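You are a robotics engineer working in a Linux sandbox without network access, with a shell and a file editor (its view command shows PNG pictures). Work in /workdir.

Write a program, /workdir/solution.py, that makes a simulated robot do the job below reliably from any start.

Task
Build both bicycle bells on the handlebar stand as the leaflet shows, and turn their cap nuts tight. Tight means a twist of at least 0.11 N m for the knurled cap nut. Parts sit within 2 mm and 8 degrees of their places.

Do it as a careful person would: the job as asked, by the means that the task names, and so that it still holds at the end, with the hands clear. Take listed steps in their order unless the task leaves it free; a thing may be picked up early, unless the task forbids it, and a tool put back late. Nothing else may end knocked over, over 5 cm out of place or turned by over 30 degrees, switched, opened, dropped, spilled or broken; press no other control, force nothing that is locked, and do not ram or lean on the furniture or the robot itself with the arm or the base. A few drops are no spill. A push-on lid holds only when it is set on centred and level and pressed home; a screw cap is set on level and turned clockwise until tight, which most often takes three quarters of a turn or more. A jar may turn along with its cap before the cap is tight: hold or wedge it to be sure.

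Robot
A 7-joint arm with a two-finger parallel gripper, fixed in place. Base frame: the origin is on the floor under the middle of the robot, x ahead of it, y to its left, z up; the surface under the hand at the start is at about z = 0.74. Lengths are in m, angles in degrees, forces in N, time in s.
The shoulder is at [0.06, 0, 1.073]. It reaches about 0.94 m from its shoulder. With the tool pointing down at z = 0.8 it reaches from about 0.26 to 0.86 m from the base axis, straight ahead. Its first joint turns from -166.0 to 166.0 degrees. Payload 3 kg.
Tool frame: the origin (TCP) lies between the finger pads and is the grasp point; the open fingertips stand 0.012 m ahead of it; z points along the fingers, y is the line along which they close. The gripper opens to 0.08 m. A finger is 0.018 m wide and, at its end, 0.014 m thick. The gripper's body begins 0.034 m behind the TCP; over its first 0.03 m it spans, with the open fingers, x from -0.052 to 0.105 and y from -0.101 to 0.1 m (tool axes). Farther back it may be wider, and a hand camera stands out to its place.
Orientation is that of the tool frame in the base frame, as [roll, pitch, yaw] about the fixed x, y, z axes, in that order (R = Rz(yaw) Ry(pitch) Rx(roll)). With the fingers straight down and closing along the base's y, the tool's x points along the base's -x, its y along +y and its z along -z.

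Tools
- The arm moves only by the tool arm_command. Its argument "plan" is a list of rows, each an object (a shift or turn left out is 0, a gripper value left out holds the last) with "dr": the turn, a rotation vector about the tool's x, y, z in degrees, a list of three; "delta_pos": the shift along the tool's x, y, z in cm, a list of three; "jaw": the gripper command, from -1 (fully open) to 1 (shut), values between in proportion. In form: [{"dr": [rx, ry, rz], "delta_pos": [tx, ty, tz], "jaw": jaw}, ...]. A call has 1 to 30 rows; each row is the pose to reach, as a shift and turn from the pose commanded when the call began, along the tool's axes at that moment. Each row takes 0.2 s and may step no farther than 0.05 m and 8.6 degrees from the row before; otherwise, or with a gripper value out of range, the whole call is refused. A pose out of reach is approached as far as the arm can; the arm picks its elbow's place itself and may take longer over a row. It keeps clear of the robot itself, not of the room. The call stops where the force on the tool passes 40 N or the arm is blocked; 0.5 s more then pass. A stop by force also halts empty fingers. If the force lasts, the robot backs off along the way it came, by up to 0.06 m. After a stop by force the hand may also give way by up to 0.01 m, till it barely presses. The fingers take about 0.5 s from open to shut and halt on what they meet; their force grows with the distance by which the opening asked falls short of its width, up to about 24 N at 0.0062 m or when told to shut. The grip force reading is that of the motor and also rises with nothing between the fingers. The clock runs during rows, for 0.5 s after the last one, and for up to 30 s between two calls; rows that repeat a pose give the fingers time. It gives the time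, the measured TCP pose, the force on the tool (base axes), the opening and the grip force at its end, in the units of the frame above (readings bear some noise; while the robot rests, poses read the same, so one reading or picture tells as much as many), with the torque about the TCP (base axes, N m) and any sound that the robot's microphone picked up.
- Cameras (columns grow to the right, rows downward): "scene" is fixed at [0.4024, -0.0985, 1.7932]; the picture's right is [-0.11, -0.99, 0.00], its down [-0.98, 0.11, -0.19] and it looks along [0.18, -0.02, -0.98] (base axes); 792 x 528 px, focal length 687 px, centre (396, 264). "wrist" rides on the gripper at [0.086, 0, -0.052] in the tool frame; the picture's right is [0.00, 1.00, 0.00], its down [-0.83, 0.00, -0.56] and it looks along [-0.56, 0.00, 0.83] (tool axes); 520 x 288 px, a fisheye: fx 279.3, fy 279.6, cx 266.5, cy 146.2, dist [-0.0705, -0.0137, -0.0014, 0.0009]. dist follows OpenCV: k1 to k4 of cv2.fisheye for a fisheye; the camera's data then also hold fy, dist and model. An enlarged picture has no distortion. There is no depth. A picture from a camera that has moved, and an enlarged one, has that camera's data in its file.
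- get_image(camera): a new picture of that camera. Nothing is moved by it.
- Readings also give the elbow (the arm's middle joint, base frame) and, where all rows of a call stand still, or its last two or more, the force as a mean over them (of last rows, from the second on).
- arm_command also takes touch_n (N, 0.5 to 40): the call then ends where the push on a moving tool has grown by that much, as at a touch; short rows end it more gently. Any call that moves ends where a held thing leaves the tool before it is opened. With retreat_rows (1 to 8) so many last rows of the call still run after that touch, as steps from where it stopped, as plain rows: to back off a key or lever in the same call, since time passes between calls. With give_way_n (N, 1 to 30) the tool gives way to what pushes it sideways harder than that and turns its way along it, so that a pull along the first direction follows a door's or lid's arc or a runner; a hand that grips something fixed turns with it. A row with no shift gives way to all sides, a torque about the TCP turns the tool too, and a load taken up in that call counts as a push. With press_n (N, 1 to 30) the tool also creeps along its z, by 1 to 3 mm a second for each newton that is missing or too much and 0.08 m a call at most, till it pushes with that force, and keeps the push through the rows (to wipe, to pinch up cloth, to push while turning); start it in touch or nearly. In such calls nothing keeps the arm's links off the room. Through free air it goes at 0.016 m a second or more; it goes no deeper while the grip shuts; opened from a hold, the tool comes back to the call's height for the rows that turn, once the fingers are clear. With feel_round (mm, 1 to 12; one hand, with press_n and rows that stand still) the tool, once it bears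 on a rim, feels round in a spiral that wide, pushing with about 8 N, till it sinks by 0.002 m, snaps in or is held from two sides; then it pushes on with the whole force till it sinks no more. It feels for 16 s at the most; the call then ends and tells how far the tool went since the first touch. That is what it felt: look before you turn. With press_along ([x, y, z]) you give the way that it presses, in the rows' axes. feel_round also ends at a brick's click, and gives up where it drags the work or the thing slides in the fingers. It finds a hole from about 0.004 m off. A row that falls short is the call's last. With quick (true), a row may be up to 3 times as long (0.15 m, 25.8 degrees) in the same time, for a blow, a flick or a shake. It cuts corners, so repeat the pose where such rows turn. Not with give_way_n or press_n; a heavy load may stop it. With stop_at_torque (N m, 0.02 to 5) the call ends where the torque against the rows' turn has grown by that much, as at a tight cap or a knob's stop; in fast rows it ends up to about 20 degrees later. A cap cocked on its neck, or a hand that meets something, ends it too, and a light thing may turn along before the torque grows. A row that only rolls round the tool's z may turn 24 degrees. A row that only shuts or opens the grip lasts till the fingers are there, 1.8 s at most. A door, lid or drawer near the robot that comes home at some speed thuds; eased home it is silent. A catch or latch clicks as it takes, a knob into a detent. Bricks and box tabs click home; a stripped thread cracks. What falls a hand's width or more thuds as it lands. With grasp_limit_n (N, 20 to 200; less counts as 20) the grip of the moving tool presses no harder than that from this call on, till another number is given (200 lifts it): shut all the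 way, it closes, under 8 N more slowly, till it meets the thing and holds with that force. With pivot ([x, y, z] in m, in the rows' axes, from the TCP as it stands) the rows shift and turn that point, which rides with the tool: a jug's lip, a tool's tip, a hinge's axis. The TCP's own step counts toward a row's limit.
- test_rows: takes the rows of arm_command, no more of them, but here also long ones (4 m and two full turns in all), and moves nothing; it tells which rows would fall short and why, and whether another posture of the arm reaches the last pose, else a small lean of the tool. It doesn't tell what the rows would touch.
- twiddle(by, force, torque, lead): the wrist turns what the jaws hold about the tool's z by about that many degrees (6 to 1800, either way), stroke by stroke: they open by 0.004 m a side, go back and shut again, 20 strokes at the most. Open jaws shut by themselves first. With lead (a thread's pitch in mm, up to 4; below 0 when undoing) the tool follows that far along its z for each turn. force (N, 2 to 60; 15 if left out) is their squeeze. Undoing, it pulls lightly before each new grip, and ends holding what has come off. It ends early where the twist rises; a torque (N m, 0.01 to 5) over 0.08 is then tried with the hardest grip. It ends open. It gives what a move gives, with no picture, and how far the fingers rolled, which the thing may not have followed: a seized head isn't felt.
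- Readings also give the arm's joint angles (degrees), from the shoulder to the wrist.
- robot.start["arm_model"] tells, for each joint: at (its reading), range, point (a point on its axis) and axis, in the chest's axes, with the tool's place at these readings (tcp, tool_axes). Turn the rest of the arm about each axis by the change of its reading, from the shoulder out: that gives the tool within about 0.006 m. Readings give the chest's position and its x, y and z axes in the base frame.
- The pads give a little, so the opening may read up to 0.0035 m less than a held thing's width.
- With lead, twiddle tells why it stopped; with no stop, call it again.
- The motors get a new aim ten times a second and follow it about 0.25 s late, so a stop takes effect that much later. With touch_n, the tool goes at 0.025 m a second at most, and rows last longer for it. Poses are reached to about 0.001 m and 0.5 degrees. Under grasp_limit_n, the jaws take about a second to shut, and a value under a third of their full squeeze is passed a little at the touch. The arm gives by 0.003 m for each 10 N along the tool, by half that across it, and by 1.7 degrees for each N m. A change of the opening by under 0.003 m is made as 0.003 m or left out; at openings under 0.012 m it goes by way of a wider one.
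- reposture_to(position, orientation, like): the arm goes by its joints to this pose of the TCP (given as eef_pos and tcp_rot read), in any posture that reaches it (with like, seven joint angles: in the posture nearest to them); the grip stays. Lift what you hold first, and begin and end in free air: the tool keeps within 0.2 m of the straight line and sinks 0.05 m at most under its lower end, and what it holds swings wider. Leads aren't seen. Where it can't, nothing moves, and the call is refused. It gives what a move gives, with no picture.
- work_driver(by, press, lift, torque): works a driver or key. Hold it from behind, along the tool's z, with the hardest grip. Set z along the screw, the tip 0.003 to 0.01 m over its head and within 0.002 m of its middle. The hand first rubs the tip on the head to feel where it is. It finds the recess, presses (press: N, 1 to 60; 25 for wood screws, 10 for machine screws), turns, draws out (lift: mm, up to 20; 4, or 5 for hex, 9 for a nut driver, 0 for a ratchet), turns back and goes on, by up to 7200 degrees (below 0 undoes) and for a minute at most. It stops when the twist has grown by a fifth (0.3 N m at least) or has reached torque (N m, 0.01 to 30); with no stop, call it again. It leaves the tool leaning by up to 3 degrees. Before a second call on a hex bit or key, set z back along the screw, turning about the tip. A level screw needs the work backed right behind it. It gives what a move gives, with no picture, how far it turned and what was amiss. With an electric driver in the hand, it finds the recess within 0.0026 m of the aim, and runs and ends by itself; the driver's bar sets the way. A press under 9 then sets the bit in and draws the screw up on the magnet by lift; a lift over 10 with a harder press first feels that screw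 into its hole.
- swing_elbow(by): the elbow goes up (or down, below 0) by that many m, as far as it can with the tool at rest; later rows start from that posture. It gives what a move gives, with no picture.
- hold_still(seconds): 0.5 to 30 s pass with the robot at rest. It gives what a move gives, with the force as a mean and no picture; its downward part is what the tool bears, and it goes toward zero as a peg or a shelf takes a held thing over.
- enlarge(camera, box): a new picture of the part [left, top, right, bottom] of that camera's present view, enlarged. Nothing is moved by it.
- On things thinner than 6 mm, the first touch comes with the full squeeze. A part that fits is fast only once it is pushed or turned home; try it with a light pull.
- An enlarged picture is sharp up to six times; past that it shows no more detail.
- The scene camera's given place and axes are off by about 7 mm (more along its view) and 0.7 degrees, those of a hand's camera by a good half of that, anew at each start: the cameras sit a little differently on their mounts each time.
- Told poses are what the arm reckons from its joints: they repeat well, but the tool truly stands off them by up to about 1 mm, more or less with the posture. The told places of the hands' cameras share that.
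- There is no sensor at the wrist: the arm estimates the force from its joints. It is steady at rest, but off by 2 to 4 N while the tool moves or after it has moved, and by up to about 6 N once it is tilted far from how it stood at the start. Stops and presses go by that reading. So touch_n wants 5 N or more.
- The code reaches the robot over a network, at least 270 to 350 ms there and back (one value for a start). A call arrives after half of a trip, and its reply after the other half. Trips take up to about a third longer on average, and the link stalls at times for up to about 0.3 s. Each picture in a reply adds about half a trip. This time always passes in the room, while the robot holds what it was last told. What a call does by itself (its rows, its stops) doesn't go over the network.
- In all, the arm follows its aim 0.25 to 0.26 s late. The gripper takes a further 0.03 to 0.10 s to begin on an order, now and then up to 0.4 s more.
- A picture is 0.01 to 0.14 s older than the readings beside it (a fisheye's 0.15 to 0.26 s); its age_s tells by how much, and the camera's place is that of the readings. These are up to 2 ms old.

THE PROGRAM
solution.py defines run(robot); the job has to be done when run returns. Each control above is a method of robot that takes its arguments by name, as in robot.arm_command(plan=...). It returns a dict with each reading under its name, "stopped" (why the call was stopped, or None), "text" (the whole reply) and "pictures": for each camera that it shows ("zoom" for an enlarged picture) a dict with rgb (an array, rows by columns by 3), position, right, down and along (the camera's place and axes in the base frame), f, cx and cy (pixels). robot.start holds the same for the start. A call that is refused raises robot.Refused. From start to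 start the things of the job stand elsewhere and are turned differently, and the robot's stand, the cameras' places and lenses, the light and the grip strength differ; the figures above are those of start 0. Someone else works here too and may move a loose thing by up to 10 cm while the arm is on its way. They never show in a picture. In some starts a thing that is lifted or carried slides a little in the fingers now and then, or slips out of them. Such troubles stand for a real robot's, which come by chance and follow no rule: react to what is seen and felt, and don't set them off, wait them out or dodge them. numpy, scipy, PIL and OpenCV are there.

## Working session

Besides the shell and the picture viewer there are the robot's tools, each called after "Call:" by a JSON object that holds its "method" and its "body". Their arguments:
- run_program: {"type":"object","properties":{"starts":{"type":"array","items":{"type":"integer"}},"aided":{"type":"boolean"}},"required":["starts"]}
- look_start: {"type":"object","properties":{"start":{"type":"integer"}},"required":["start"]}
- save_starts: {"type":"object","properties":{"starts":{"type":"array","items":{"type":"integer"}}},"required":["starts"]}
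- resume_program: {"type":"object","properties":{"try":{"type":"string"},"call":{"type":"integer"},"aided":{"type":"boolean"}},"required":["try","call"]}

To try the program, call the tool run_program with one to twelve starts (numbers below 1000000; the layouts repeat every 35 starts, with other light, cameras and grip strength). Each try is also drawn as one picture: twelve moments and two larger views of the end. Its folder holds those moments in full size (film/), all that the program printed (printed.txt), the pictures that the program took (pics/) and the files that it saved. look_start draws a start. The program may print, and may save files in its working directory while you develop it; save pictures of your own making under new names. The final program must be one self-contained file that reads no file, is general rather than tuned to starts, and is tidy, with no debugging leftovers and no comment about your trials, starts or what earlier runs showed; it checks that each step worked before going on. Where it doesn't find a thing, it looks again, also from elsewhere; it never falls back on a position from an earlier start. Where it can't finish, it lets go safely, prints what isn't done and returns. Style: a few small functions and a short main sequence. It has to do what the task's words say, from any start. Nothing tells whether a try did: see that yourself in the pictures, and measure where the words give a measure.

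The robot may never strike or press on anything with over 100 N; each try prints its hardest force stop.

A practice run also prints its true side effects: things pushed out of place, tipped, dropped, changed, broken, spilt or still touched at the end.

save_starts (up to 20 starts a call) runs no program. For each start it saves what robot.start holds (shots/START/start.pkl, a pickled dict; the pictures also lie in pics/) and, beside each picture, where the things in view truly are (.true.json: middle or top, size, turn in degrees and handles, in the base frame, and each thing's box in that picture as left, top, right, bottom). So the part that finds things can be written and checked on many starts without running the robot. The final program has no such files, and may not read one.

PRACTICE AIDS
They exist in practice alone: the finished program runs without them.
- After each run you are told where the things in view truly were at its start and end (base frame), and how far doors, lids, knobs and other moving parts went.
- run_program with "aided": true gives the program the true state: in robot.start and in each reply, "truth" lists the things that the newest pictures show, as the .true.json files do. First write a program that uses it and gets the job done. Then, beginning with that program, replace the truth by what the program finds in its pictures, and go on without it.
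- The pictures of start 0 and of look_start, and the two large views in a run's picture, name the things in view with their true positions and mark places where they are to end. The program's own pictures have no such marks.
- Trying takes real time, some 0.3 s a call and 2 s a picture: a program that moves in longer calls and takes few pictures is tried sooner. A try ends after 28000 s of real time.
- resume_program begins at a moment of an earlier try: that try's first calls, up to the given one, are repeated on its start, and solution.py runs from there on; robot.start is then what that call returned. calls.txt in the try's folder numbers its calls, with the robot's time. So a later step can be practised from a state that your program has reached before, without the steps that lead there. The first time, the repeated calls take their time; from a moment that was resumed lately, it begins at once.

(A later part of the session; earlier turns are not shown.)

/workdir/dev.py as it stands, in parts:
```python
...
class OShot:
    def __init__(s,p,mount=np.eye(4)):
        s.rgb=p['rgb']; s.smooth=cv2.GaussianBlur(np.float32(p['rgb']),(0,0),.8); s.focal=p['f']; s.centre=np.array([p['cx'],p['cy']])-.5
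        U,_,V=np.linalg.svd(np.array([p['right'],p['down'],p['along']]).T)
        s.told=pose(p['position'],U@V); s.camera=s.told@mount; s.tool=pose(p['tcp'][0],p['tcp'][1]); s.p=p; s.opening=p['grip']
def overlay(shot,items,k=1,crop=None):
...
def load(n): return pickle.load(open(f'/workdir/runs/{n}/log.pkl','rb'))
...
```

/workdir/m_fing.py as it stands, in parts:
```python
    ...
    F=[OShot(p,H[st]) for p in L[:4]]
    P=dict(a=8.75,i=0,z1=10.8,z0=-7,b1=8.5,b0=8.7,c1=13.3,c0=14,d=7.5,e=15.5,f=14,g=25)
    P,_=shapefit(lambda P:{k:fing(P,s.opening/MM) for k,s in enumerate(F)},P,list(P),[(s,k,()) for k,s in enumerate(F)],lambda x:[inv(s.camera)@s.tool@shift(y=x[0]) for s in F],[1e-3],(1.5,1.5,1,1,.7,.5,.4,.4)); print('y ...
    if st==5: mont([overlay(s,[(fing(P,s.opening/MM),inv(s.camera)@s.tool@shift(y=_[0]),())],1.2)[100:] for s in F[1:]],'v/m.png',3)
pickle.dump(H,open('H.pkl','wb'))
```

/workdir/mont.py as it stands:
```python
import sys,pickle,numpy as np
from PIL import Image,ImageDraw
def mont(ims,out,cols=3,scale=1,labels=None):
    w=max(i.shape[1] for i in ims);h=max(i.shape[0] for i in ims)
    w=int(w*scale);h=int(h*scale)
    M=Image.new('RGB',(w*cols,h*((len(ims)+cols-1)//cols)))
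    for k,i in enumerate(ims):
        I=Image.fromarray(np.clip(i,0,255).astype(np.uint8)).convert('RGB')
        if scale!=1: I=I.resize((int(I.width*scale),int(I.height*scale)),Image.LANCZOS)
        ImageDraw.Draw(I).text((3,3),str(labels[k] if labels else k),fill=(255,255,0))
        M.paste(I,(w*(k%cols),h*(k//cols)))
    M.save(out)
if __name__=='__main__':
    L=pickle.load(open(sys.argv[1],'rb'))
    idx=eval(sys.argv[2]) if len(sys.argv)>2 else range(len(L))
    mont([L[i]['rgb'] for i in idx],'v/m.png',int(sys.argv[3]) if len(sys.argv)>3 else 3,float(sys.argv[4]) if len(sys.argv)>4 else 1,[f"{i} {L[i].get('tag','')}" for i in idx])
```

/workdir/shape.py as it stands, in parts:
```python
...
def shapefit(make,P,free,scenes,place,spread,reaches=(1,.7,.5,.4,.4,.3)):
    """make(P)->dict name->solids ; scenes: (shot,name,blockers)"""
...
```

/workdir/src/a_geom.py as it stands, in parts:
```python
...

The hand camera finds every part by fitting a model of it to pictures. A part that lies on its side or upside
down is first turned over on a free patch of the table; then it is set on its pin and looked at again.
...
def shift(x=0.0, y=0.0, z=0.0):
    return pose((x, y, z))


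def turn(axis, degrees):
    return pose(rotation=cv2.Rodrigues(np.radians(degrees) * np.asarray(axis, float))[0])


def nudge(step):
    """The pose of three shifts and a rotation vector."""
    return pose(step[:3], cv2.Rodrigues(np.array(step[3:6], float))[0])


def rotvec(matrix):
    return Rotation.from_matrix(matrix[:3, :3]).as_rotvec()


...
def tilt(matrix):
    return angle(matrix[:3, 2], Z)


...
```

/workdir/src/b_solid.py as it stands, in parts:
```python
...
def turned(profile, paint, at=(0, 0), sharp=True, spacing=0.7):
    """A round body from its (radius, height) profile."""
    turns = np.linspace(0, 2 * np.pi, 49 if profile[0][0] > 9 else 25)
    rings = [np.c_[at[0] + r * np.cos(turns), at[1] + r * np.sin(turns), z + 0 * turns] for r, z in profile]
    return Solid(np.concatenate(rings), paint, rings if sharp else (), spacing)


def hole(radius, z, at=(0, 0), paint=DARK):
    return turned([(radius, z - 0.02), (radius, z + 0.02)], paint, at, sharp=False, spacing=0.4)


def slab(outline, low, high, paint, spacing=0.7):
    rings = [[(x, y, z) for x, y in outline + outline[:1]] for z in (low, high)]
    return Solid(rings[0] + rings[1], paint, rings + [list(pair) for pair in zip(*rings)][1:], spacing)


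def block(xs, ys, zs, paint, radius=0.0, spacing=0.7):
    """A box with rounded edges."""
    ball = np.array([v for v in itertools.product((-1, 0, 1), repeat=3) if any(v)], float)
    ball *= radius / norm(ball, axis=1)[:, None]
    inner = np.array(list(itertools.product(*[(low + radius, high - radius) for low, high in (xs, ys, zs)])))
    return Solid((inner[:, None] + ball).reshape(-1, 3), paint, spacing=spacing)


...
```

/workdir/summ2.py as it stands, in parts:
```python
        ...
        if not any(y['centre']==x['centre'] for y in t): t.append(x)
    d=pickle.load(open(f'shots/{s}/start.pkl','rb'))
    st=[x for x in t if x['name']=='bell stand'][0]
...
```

View /workdir/v/m.png

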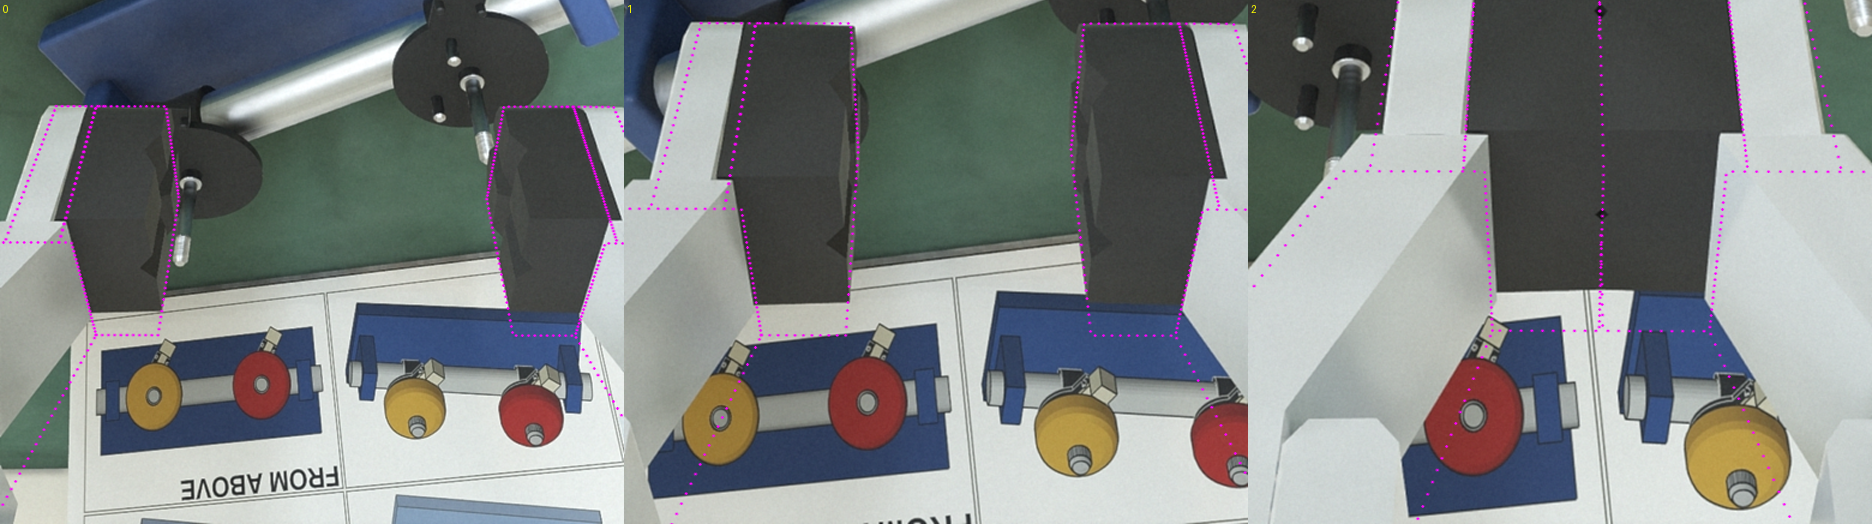

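```bash
cd /workdir; export OMP_NUM_THREADS=1 OPENBLAS_NUM_THREADS=1; sed -i 's/L\[:4\]\]/L[:3]]/; s/z0=-7,b1=8.5,b0=8.7,c1=13.3,c0=14,d=7.5,e=15.5,f=14,g=25/z0=-4.6,b1=9,b0=9.1,c1=13.9,c0=14.4,d=8.1,e=15.5,f=15,g=29/; s/for s in F\[1:\]\]/for s in F]/' m_fing.py; python3 m_fing.py; cp v/m.png v/f.png
cat > m_parts.py <<'E'
from shape import *
H=pickle.load(open('H.pkl','rb')); LL={s:load(f'007_start{s}') for s in H}
def lever(P):
    a,b=P['sw'],P['s0']
    return [block((P['b0'],P['b1']),(-P['bw'],P['bw']),(0,P['bh']),PALE,P['br']),
      slab([(P['b1']-1,-P['aw']),(-3,-P['aw']),(-3,P['aw']),(P['b1']-1,P['aw'])],0,P['ah'],PALE),
      slab([(3,-b),(P['sl'],-a),(P['sl'],a),(3,b)],0,P['sh'],PALE),
      turned([(P['hr'],0),(P['hr'],P['hh'])],PALE),hole(P['o'],P['hh']),hole(P['o'],0)]
def gear(P):
    return [turned([(P['R'],P['z']),(P['R'],P['h'])],BLUE),turned([(P['r'],0),(P['r'],P['z'])],BLUE),hole(P['o'],P['h']),hole(P['o'],0)]
def striker(P):
    l,w=P['l'],P['w']
    return [slab([(-l,-w),(l,-w),(l,w),(-l,w)],P['z0'],P['z1'],PALE),turned([(P['r'],0),(P['r'],P['z0'])],MIRROR),turned([(P['R'],P['y0']),(P['R'],P['y1'])],PALE),hole(P['o'],P['y1']),hole(P['o'],0)]+[turned([(r,P['z1']),(r,h)],c,(s*P['wx'],0)) for s in(-1,1) for r,h,c in((P['wr'],P['wz'],YELLOW),(P['vr'],P['vz'],PALE))]
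def spacer(P): return [turned([(P['R'],0),(P['R'],P['h'])],DARK),hole(P['o'],P['h']),hole(P['o'],0)]
def nut(P): return [turned([(P['R'],0),(P['R'],P['z'])],MIRROR),turned([(P['r1'],P['z']),(P['r2'],P['z2']),(.1,P['h'])],PALE),hole(P['o'],0)]
def dome(P): return [turned([(P['r0'],0),(P['r1'],6),(P['r2'],11),(P['r3'],15),(P['r4'],18),(P['r5'],20),(P['r6'],21.3),(5,22)],RED,sharp=False,spacing=1),hole(P['o'],P['oz'])]
K=dict(lever=(lever,dict(b0=-38,b1=-24,bw=7,bh=16,br=2,aw=3.2,ah=3,sw=3.8,s0=2.2,sl=16.5,sh=3,hr=4.2,hh=7,o=2.2),(-10.5,0,8),[(0,33),(25,53),(5,53),(0,57),(5,57)]),
 gear=(gear,dict(R=9.7,r=3.6,z=4,h=8,o=2.4),(0,0,4),[(0,45),(25,49),(25,57),(5,41),(5,45)]),
 striker=(striker,dict(l=21,w=5.3,z0=5,z1=7,r=4.3,R=6.2,y0=5,y1=8,o=2.9,wx=17,wr=4.9,wz=8.5,vr=1.8,vz=9.5),(0,0,4.8),[(0,29),(0,53),(5,33),(25,33)]),
 spacer=(spacer,dict(R=6,h=8,o=2.9),(0,0,4),[(0,37),(0,49),(25,37),(25,41),(5,49),(5,61)]),
 nut=(nut,dict(R=7.3,z=9,r1=7,r2=5.2,z2=11.5,h=13,o=2.6),(0,0,6.5),[(0,17),(0,21),(25,29),(5,17),(5,21)]),
 dome=(dome,dict(r0=28.5,r1=28.5,r2=27.8,r3=25.8,r4=22,r5=17,r6=11,o=2.9,oz=22),(0,0,11),[(25,21),(25,25),(5,25),(5,29)]))
res={}; ims=[]
for name in sys.argv[1:]:
    mk,P,mid,data=K[name]; T0=[]; sc=[]
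    for st,i in data:
        S=[OShot(p,H[st]) for p in LL[st][i:i+4]]; t=LL[st][i]['truth']; best=None; M=mk(P)
        for yaw in (t['yaw'],t['yaw']+180,t['yaw']+90,t['yaw']+270)[:4 if name=='spacer' else 2 if name=='lever' else 1]:
          for tl in {t['tilt'],-t['tilt']}:
            T=shift(*t['centre'])@turn(Z,yaw)@turn(X,tl)@shift(*(-np.array(mid)*MM))
            x,sh=fit([(s,M,()) for s in S],lambda x:[inv(s.camera)@T@nudge(x) for s in S],[.002]*3+[.01,.01,.03],(2,2,1.5,1,.7,.5))
            if best is None or sh>best[0]: best=sh,T@nudge(x)
        T0.append(best[1]); sc+=[(s,0,(),len(T0)-1) for s in S]
    place=lambda x:[inv(s.camera)@T0[k]@nudge(x[6*k:6*k+6]) for s,_,_,k in sc]
    P,x=shapefit(lambda P:[mk(P)],P,[k for k in P],[s[:3] for s in sc],place,([.001]*3+[.01]*3)*len(T0),(1.5,1.5,1,1,.7,.5,.4,.4))
    print(name,[(round((T@nudge(x[6*k:6*k+6]))[2,3]*1e3-740,2),round(tilt(T@nudge(x[6*k:6*k+6])),1)) for k,T in enumerate(T0)])
    Ts=place(x); ims+=[overlay(sc[j][0],[(mk(P),Ts[j],())],2,490) for j in (0,7,len(sc)-7,len(sc)-3)]
mont(ims,f'v/{sys.argv[1]}.png',4)
E
python3 m_parts.py lever gear striker & python3 m_parts.py spacer nut dome; wait
```

```text
0 [ 2.35  -0.667 -0.736] [ 0.21   0.049 -0.266] [-0.319  0.038] [0.423 0.027 0.072] 0.2865565840796545 1.860757827758789
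share 0.33902330546541815 rms 0.05754292676162215 {'a': 9.05, 'i': 0.23, 'z1': 10.76, 'z0': -4.42, 'b1': 9.49, 'b0': 9.55, 'c1': 14.3, 'c0': 14.48, 'd': 8.44, 'e': 15.53, 'f': 15.0, 'g': 29.0}
y [0.286]
25 [-1.818  2.109 -0.159] [ 0.013 -0.009 -0.211] [-0.549 -0.323] [ 0.506 -0.134  0.025] 0.25720329519041746 1.813309669494629
share 0.3380991016546072 rms 0.056408278081553916 {'a': 8.98, 'i': 0.15, 'z1': 10.96, 'z0': -5.53, 'b1': 9.48, 'b0': 9.51, 'c1': 14.23, 'c0': 14.58, 'd': 8.42, 'e': 15.5, 'f': 15.06, 'g': 29.0}
y [0.059]
5 [-3.266  3.247 -5.403] [ 0.102  0.006 -0.081] [1.152 0.409] [ 0.088  0.16  -0.262] 0.26717574763635743 1.827967882156372
share 0.404637688210737 rms 0.053134085640645735 {'a': 9.2, 'i': 0.23, 'z1': 10.86, 'z0': -4.56, 'b1': 9.4, 'b0': 9.45, 'c1': 14.23, 'c0': 14.41, 'd': 8.05, 'e': 15.47, 'f': 15.02, 'g': 28.99}
y [-0.067]
share 0.4743675023837335 rms 0.0639741159506477 {'R': 6.04, 'h': 7.6, 'o': 2.74}
spacer [(np.float64(-0.91), np.float64(0.1)), (np.float64(6.81), np.float64(179.7)), (np.float64(9.32), np.float64(0.5)), (np.float64(-0.48), np.float64(0.3)), (np.float64(-0.29), np.float64(0.1)), (np.float64(3.89), np.float64(90.3))]
share 0.6210785418068395 rms 0.0699559796892974 {'R': 7.69, 'z': 8.55, 'r1': 7.71, 'r2': 6.04, 'z2': 11.56, 'h': 13.0, 'o': 2.6}
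nut [(np.float64(9.59), np.float64(0.3)), (np.float64(9.68), np.float64(0.4)), (np.float64(-0.81), np.float64(0.3)), (np.float64(9.53), np.float64(0.1)), (np.float64(9.63), np.float64(0.3))]
share 0.37269135563633876 rms 0.07489209464933574 {'r0': 29.04, 'r1': 29.22, 'r2': 28.48, 'r3': 26.19, 'r4': 22.0, 'r5': 17.0, 'r6': 11.0, 'o': 2.67, 'oz': 21.88}
dome [(np.float64(9.57), np.float64(0.2)), (np.float64(11.83), np.float64(0.3)), (np.float64(9.45), np.float64(0.2)), (np.float64(10.95), np.float64(0.2))]
share 0.34858785260159747 rms 0.060722817010525745 {'b0': -38.18, 'b1': -24.29, 'bw': 7.07, 'bh': 15.89, 'br': 1.85, 'aw': 3.46, 'ah': 2.79, 'sw': 4.77, 's0': 2.8, 'sl': 17.18, 'sh': 2.95, 'hr': 4.24, 'hh': 6.83, 'o': 2.3}
lever [(np.float64(9.49), np.float64(0.1)), (np.float64(9.84), np.float64(0.1)), (np.float64(9.64), np.float64(0.1)), (np.float64(5.14), np.float64(89.5)), (np.float64(3.42), np.float64(89.9))]
share 0.4503234724746327 rms 0.07459539070152522 {'R': 10.03, 'r': 3.55, 'z': 4.0, 'h': 7.74, 'o': 2.28}
gear [(np.float64(7.48), np.float64(179.7)), (np.float64(10.57), np.float64(0.2)), (np.float64(1.01), np.float64(0.2)), (np.float64(10.12), np.float64(0.5)), (np.float64(-2.09), np.float64(0.2))]
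share 0.5758228390565969 rms 0.061227605308417456 {'l': 21.04, 'w': 6.01, 'z0': 6.58, 'z1': 6.62, 'r': 4.17, 'R': 6.54, 'y0': 4.74, 'y1': 7.74, 'o': 2.74, 'wx': 17.08, 'wr': 5.16, 'wz': 8.26, 'vr': 1.94, 'vz': 9.16}
striker [(np.float64(10.19), np.float64(0.3)), (np.float64(10.26), np.float64(0.4)), (np.float64(10.51), np.float64(0.2)), (np.float64(9.68), np.float64(178.4))]
```

View /workdir/v/lever.png

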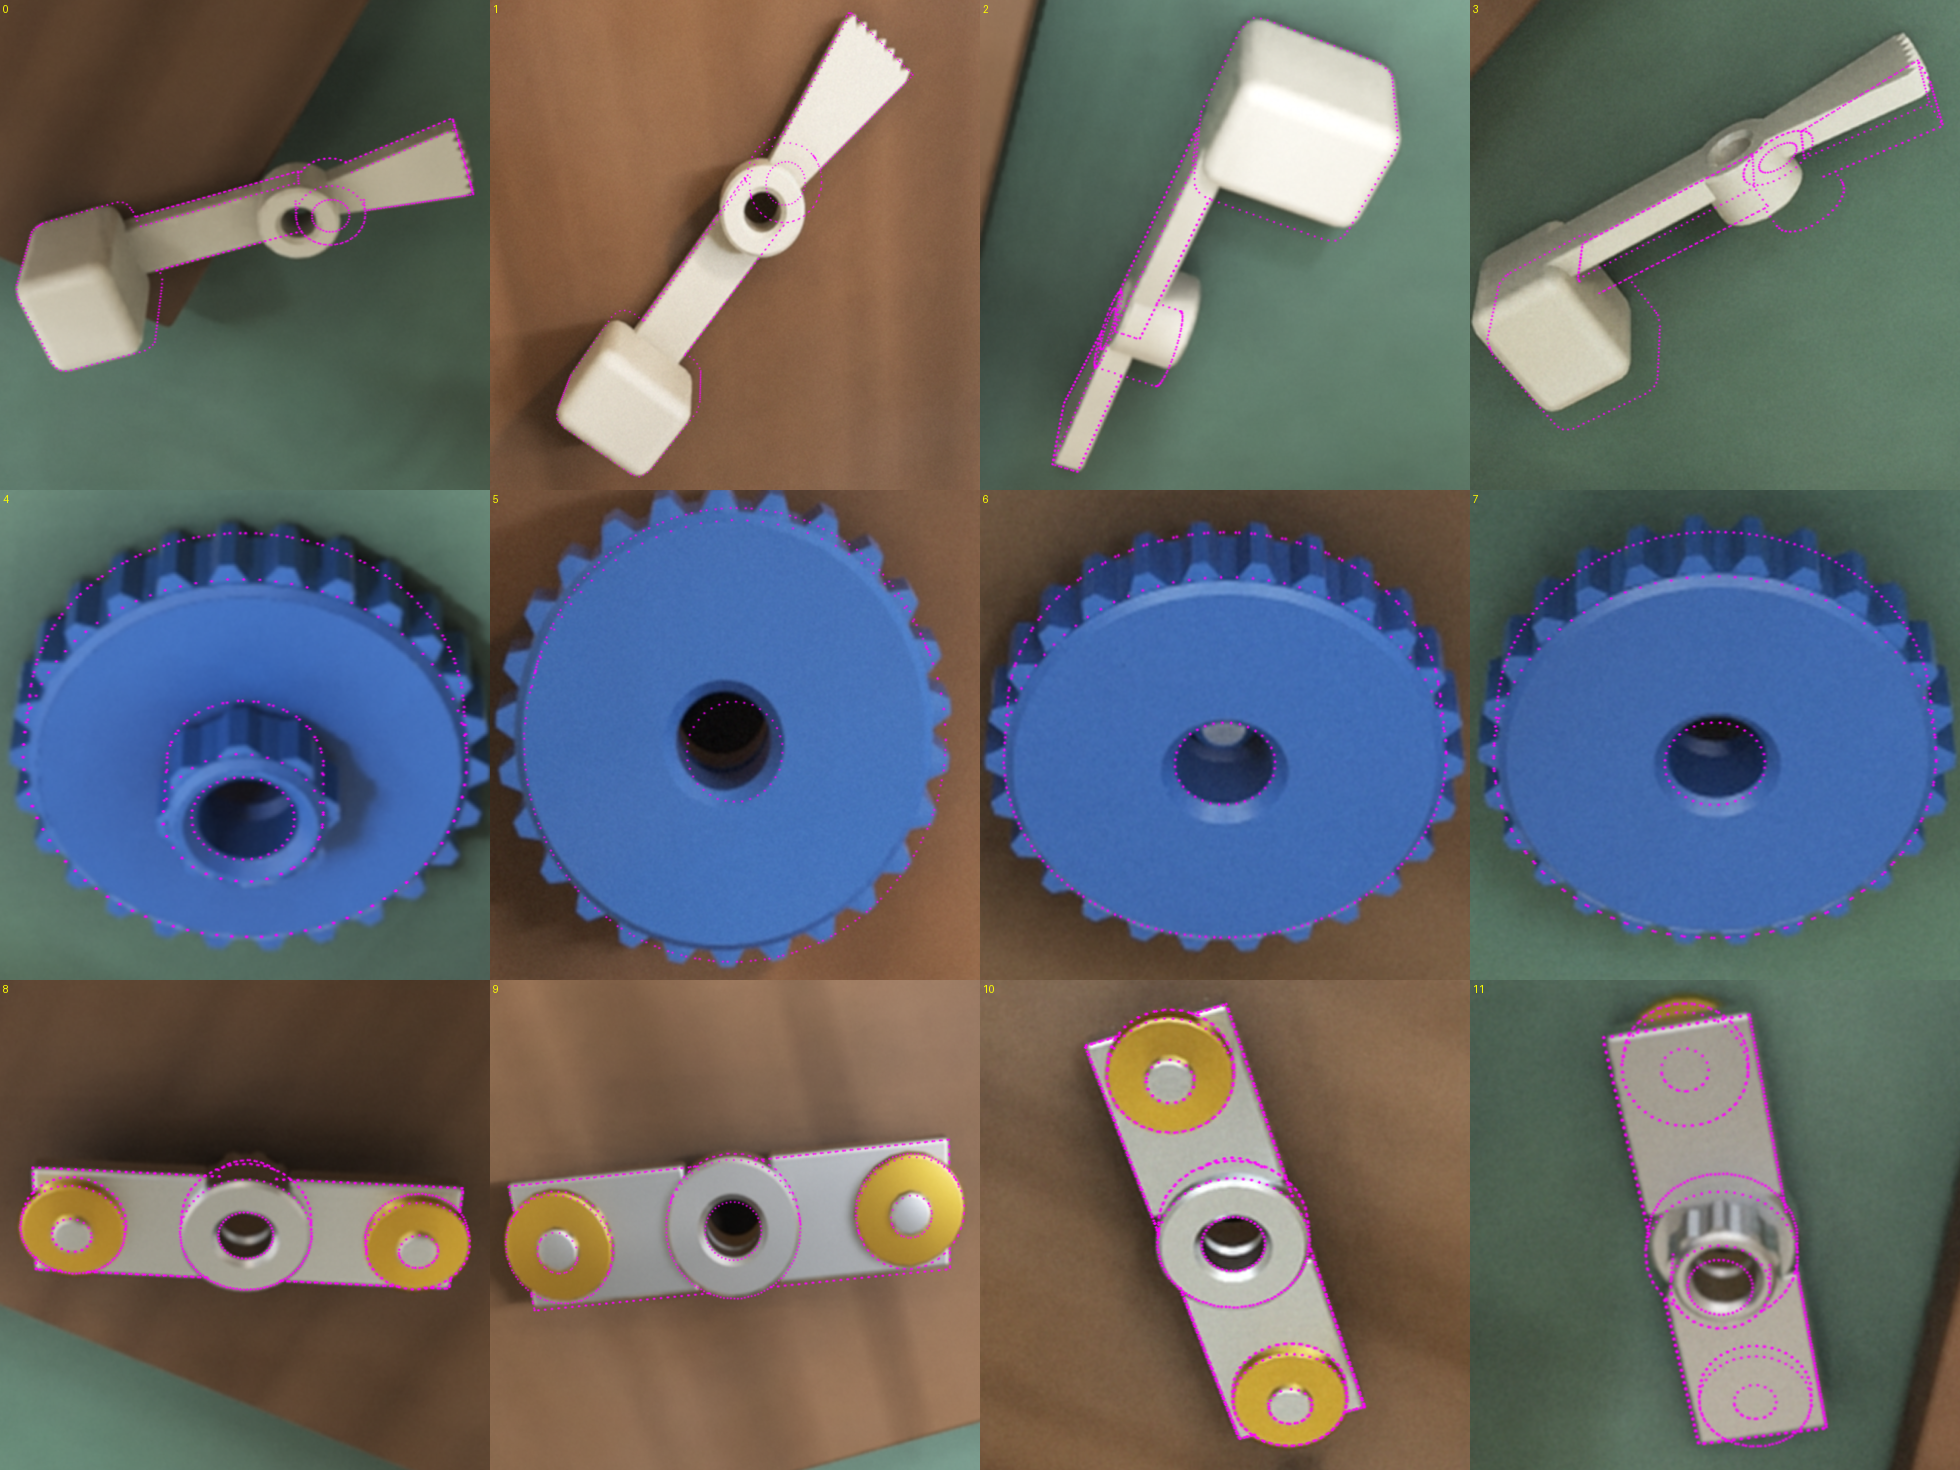

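View /workdir/v/spacer.png

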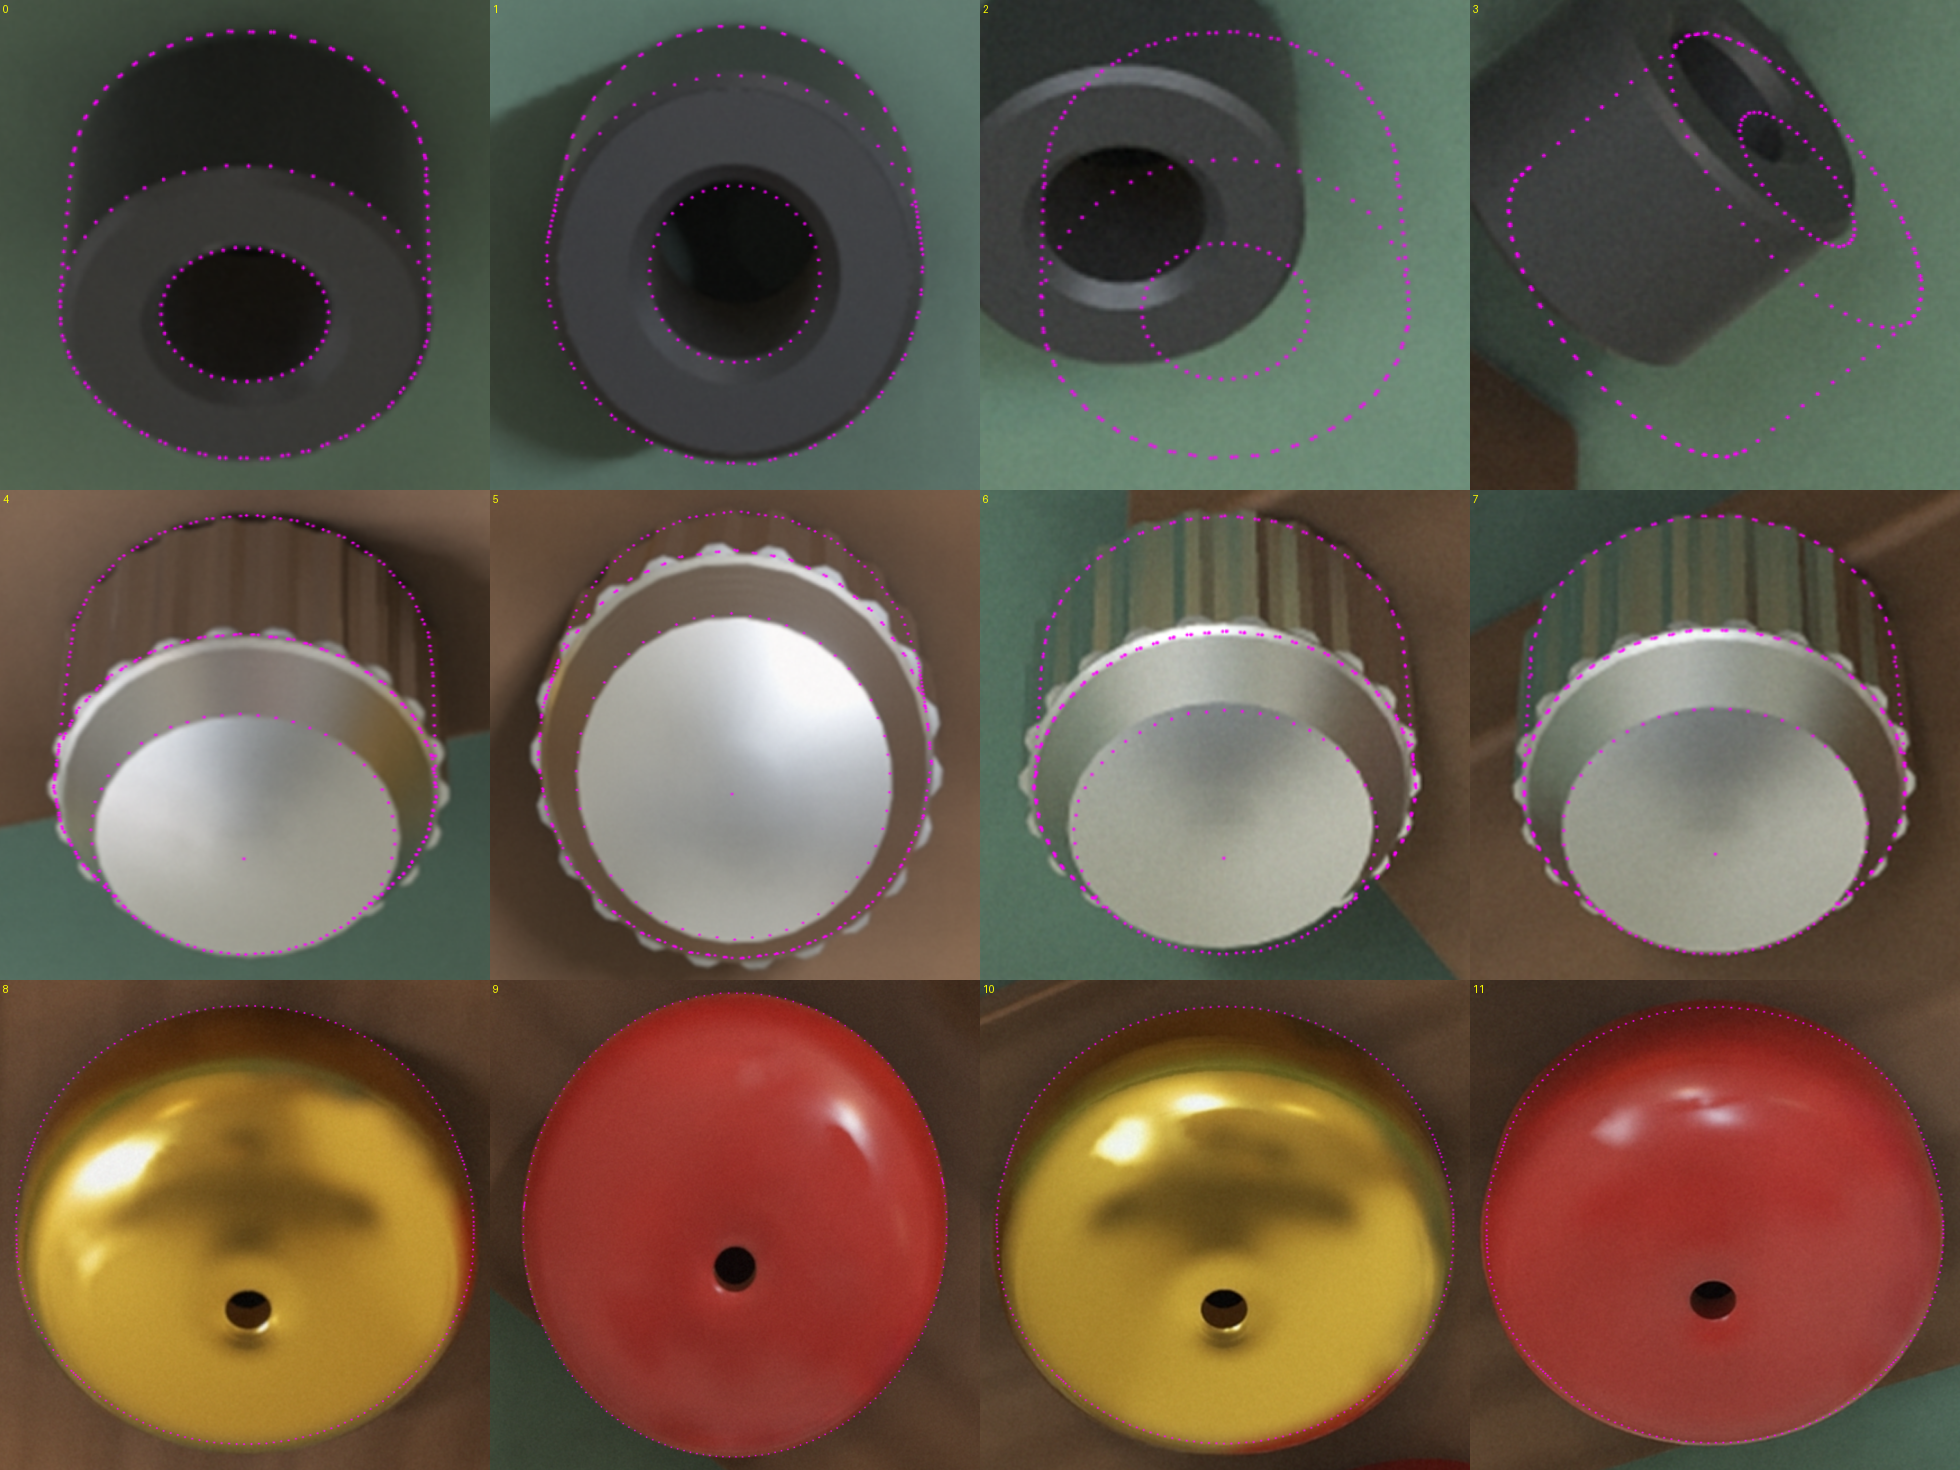

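```bash
cd /workdir
export OMP_NUM_THREADS=1 OPENBLAS_NUM_THREADS=1; python3 - <<'E'
from dev import *
import json
def fish(w,P):
    R=np.array([w['right'],w['down'],w['along']]); c=(np.atleast_2d(P)-w['position'])@R.T
    r=np.hypot(c[:,0],c[:,1]); t=np.arctan2(r,c[:,2]); t=t*(1-.0705*t*t-.0137*t**4)
    return np.array([w['cx'],w['cy']])+w['f']*t[:,None]*c[:,:2]/r[:,None]
def f(c): c=np.log(np.float32(c)+4); return np.stack([c[...,0]-c[...,1],c[...,2]-c[...,1],c.mean(-1)],-1)
for s in range(0,35,2):
    d=pickle.load(open(f'shots/{s}/start.pkl','rb')); w=d['pictures']['wrist']; im=cv2.GaussianBlur(w['rgb'],(0,0),.7)
    F=f(im[20:200,130:390]).reshape(-1,3); g=F[(F[:,0]<-.1)&(F[:,1]<.1)&(F[:,2]>3)]
    wd=F[(F[:,0]>.15)&(F[:,0]<.5)&(F[:,1]<-.1)&(F[:,1]>-.45)]
    print(s,'table',np.percentile(g,[2,50,98],axis=0).T.round(2).tolist().__repr__().replace('000000','')[:0],*[np.percentile(g[:,k],[2,50,98]).round(2) for k in range(3)],'wood',np.median(wd,0).round(2) if len(wd)>200 else None)
ims=[]
for s,ii in((0,(33,36,57,30,17,25,37,45,6,14)),(25,(33,45,29,21,25,49,37,61,6,14)),(5,(17,25,29,33,41,49,53,61,6,14))):
    L=load(f'007_start{s}'); Hh=np.zeros((400,400))
    for i in ii:
        F=f(cv2.GaussianBlur(L[i]['rgb'],(0,0),1.2)).reshape(-1,3)
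        Hh+=np.histogram2d(F[:,1],F[:,0],400,[[-1.6,1.0],[-1,1.6]])[0]
    im=np.repeat((np.log1p(Hh)*28)[...,None],3,2); im=cv2.resize(im,None,fx=1.5,fy=1.5)
    for v in np.arange(-1.5,1.6,.5):
        x=int((v+1)/2.6*600); y=int((v+1.6)/2.6*600)
        if 0<=x<600: im[:,x,0]=150+100*(v==0)
        if 0<=y<600: im[y,:,0]=150+100*(v==0)
    ims.append(im)
mont(ims,'v/m.png',3)
E
```

```text
0 table  [-0.27 -0.24 -0.17] [-0.19 -0.14 -0.11] [4.13 4.52 4.75] wood [ 0.27 -0.28  4.2 ]
2 table  [-0.32 -0.27 -0.2 ] [-0.15 -0.09 -0.06] [3.94 4.54 4.81] wood [ 0.22 -0.25  4.01]
4 table  [-0.22 -0.17 -0.1 ] [-0.25 -0.17 -0.13] [3.87 4.3  4.57] wood [ 0.31 -0.3   4.16]
6 table  [-0.29 -0.24 -0.17] [-0.17 -0.11 -0.06] [4.35 4.68 4.91] wood [ 0.26 -0.26  4.37]
8 table  [-0.3  -0.25 -0.19] [-0.16 -0.11 -0.07] [4.25 4.5  4.76] wood [ 0.24 -0.25  4.01]
10 table  [-0.28 -0.25 -0.2 ] [-0.26 -0.21 -0.17] [4.29 4.56 4.89] wood [ 0.28 -0.37  4.17]
12 table  [-0.22 -0.18 -0.12] [-0.16 -0.1  -0.07] [4.25 4.56 4.77] wood [ 0.28 -0.26  4.24]
14 table  [-0.32 -0.27 -0.21] [-0.16 -0.1  -0.06] [4.19 4.52 4.83] wood [ 0.28 -0.28  4.14]
16 table  [-0.28 -0.25 -0.18] [-0.17 -0.1  -0.05] [4.3  4.63 4.94] wood None
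18 table  [-0.33 -0.29 -0.22] [-0.18 -0.1  -0.05] [4.21 4.63 4.96] wood [ 0.22 -0.26  4.38]
20 table  [-0.32 -0.28 -0.19] [-0.18 -0.1  -0.07] [4.39 4.85 5.04] wood [ 0.25 -0.27  4.38]
22 table  [-0.3  -0.26 -0.21] [-0.12 -0.09 -0.06] [4.22 4.55 4.8 ] wood [ 0.27 -0.26  4.02]
24 table  [-0.3  -0.26 -0.18] [-0.18 -0.1  -0.06] [4.39 4.74 5.  ] wood [ 0.24 -0.24  4.57]
26 table  [-0.29 -0.23 -0.17] [-0.15 -0.09 -0.05] [4.09 4.54 4.85] wood None
28 table  [-0.3  -0.25 -0.18] [-0.21 -0.15 -0.11] [3.76 4.33 4.75] wood [ 0.23 -0.27  4.12]
30 table  [-0.29 -0.26 -0.18] [-0.22 -0.12 -0.09] [4.37 4.74 4.88] wood [ 0.28 -0.3   4.32]
32 table  [-0.3  -0.25 -0.19] [-0.17 -0.13 -0.1 ] [4.23 4.62 4.98] wood [ 0.24 -0.27  4.14]
34 table  [-0.25 -0.21 -0.16] [-0.2  -0.15 -0.1 ] [4.03 4.43 4.67] wood [ 0.29 -0.3   3.92]
```

View /workdir/v/m.png

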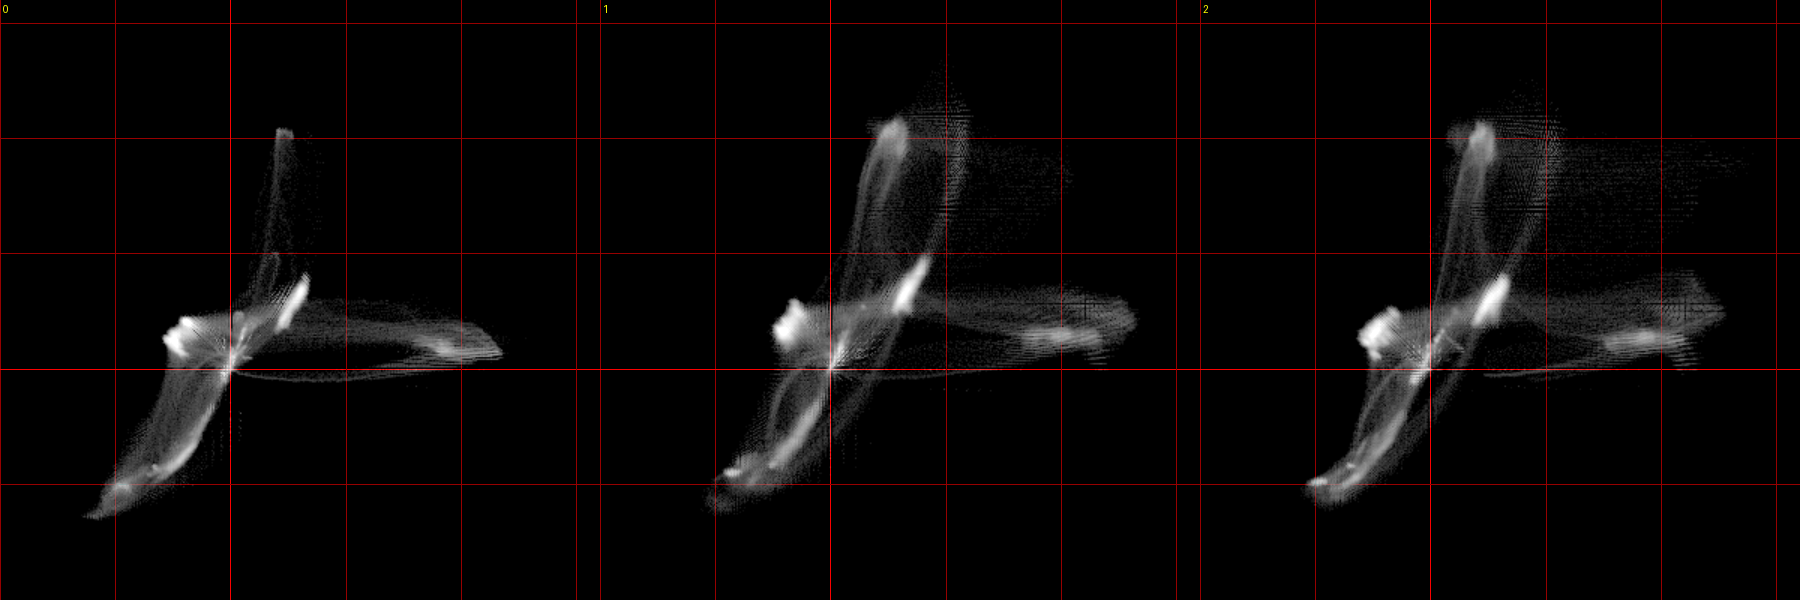

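```bash
cd /workdir; export OMP_NUM_THREADS=1 OPENBLAS_NUM_THREADS=1; python3 - <<'E'
from dev import *
for s in (0,25,5):
    L=load(f'007_start{s}'); A=np.array([np.r_[(inv(o.tool)@o.told)[:3,3]/MM,np.degrees(rotvec(inv(o.tool)@o.told@turn(Y,0)))] for o in map(OShot,L)])
    print(s,A.mean(0),A.std(0),abs(A-A.mean(0)).max(0))
print([ (p['box'][2]-p['box'][0],p['f']) for p in L[:5]+L[14:15]+L[17:18]])
p=load('007_start25')[52]; im=p['rgb'].astype(float); m=(im[...,2]>im[...,0]*1.3).astype(np.uint8)
c=max(cv2.findContours(m,cv2.RETR_EXTERNAL,cv2.CHAIN_APPROX_NONE)[0],key=len)[:,0]; e=cv2.fitEllipse(c); print(e)
a=np.arctan2(*(c-e[0]).T); r=norm(c-e[0],axis=1); o=np.argsort(a); rr=np.interp(np.linspace(-np.pi,np.pi,1024,endpoint=False),a[o],r[o]); print(np.argsort(-abs(np.fft.rfft(rr))[10:])[:4]+10)
ims=[]
for s in range(35):
    d=pickle.load(open(f'shots/{s}/start.pkl','rb')); ims.append(d['pictures']['scene']['rgb'])
mont(ims[12:],'v/m.png',6,.41,list(range(12,35)))
E
```

```text
0 [ 87.024   0.487 -51.656 -26.749 -26.758  87.138] [0.17  0.212 0.193 0.082 0.059 0.092] [0.4   0.577 0.508 0.149 0.151 0.205]
25 [ 87.005   0.483 -51.628 -26.796 -26.817  87.089] [0.227 0.22  0.17  0.038 0.044 0.069] [0.657 0.706 0.42  0.091 0.097 0.143]
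5 [ 86.994   0.501 -51.614 -26.777 -26.81   87.073] [0.188 0.196 0.143 0.044 0.04  0.076] [0.51  0.462 0.483 0.138 0.119 0.176]
[(np.float64(288.8888888888888), 384.3), (np.float64(173.33333333333337), 710.2), (np.float64(130.0), 968.1), (np.float64(104.0), 1224.0), (np.float64(148.5714285714286), 940.4), (np.float64(260.0), 447.4), (np.float64(86.66666666666666), 1650.6)]
((287.22283935546875, 256.9607238769531), (290.6890869140625, 307.0245056152344), 7.383143424987793)
[25 26 28 29]
```

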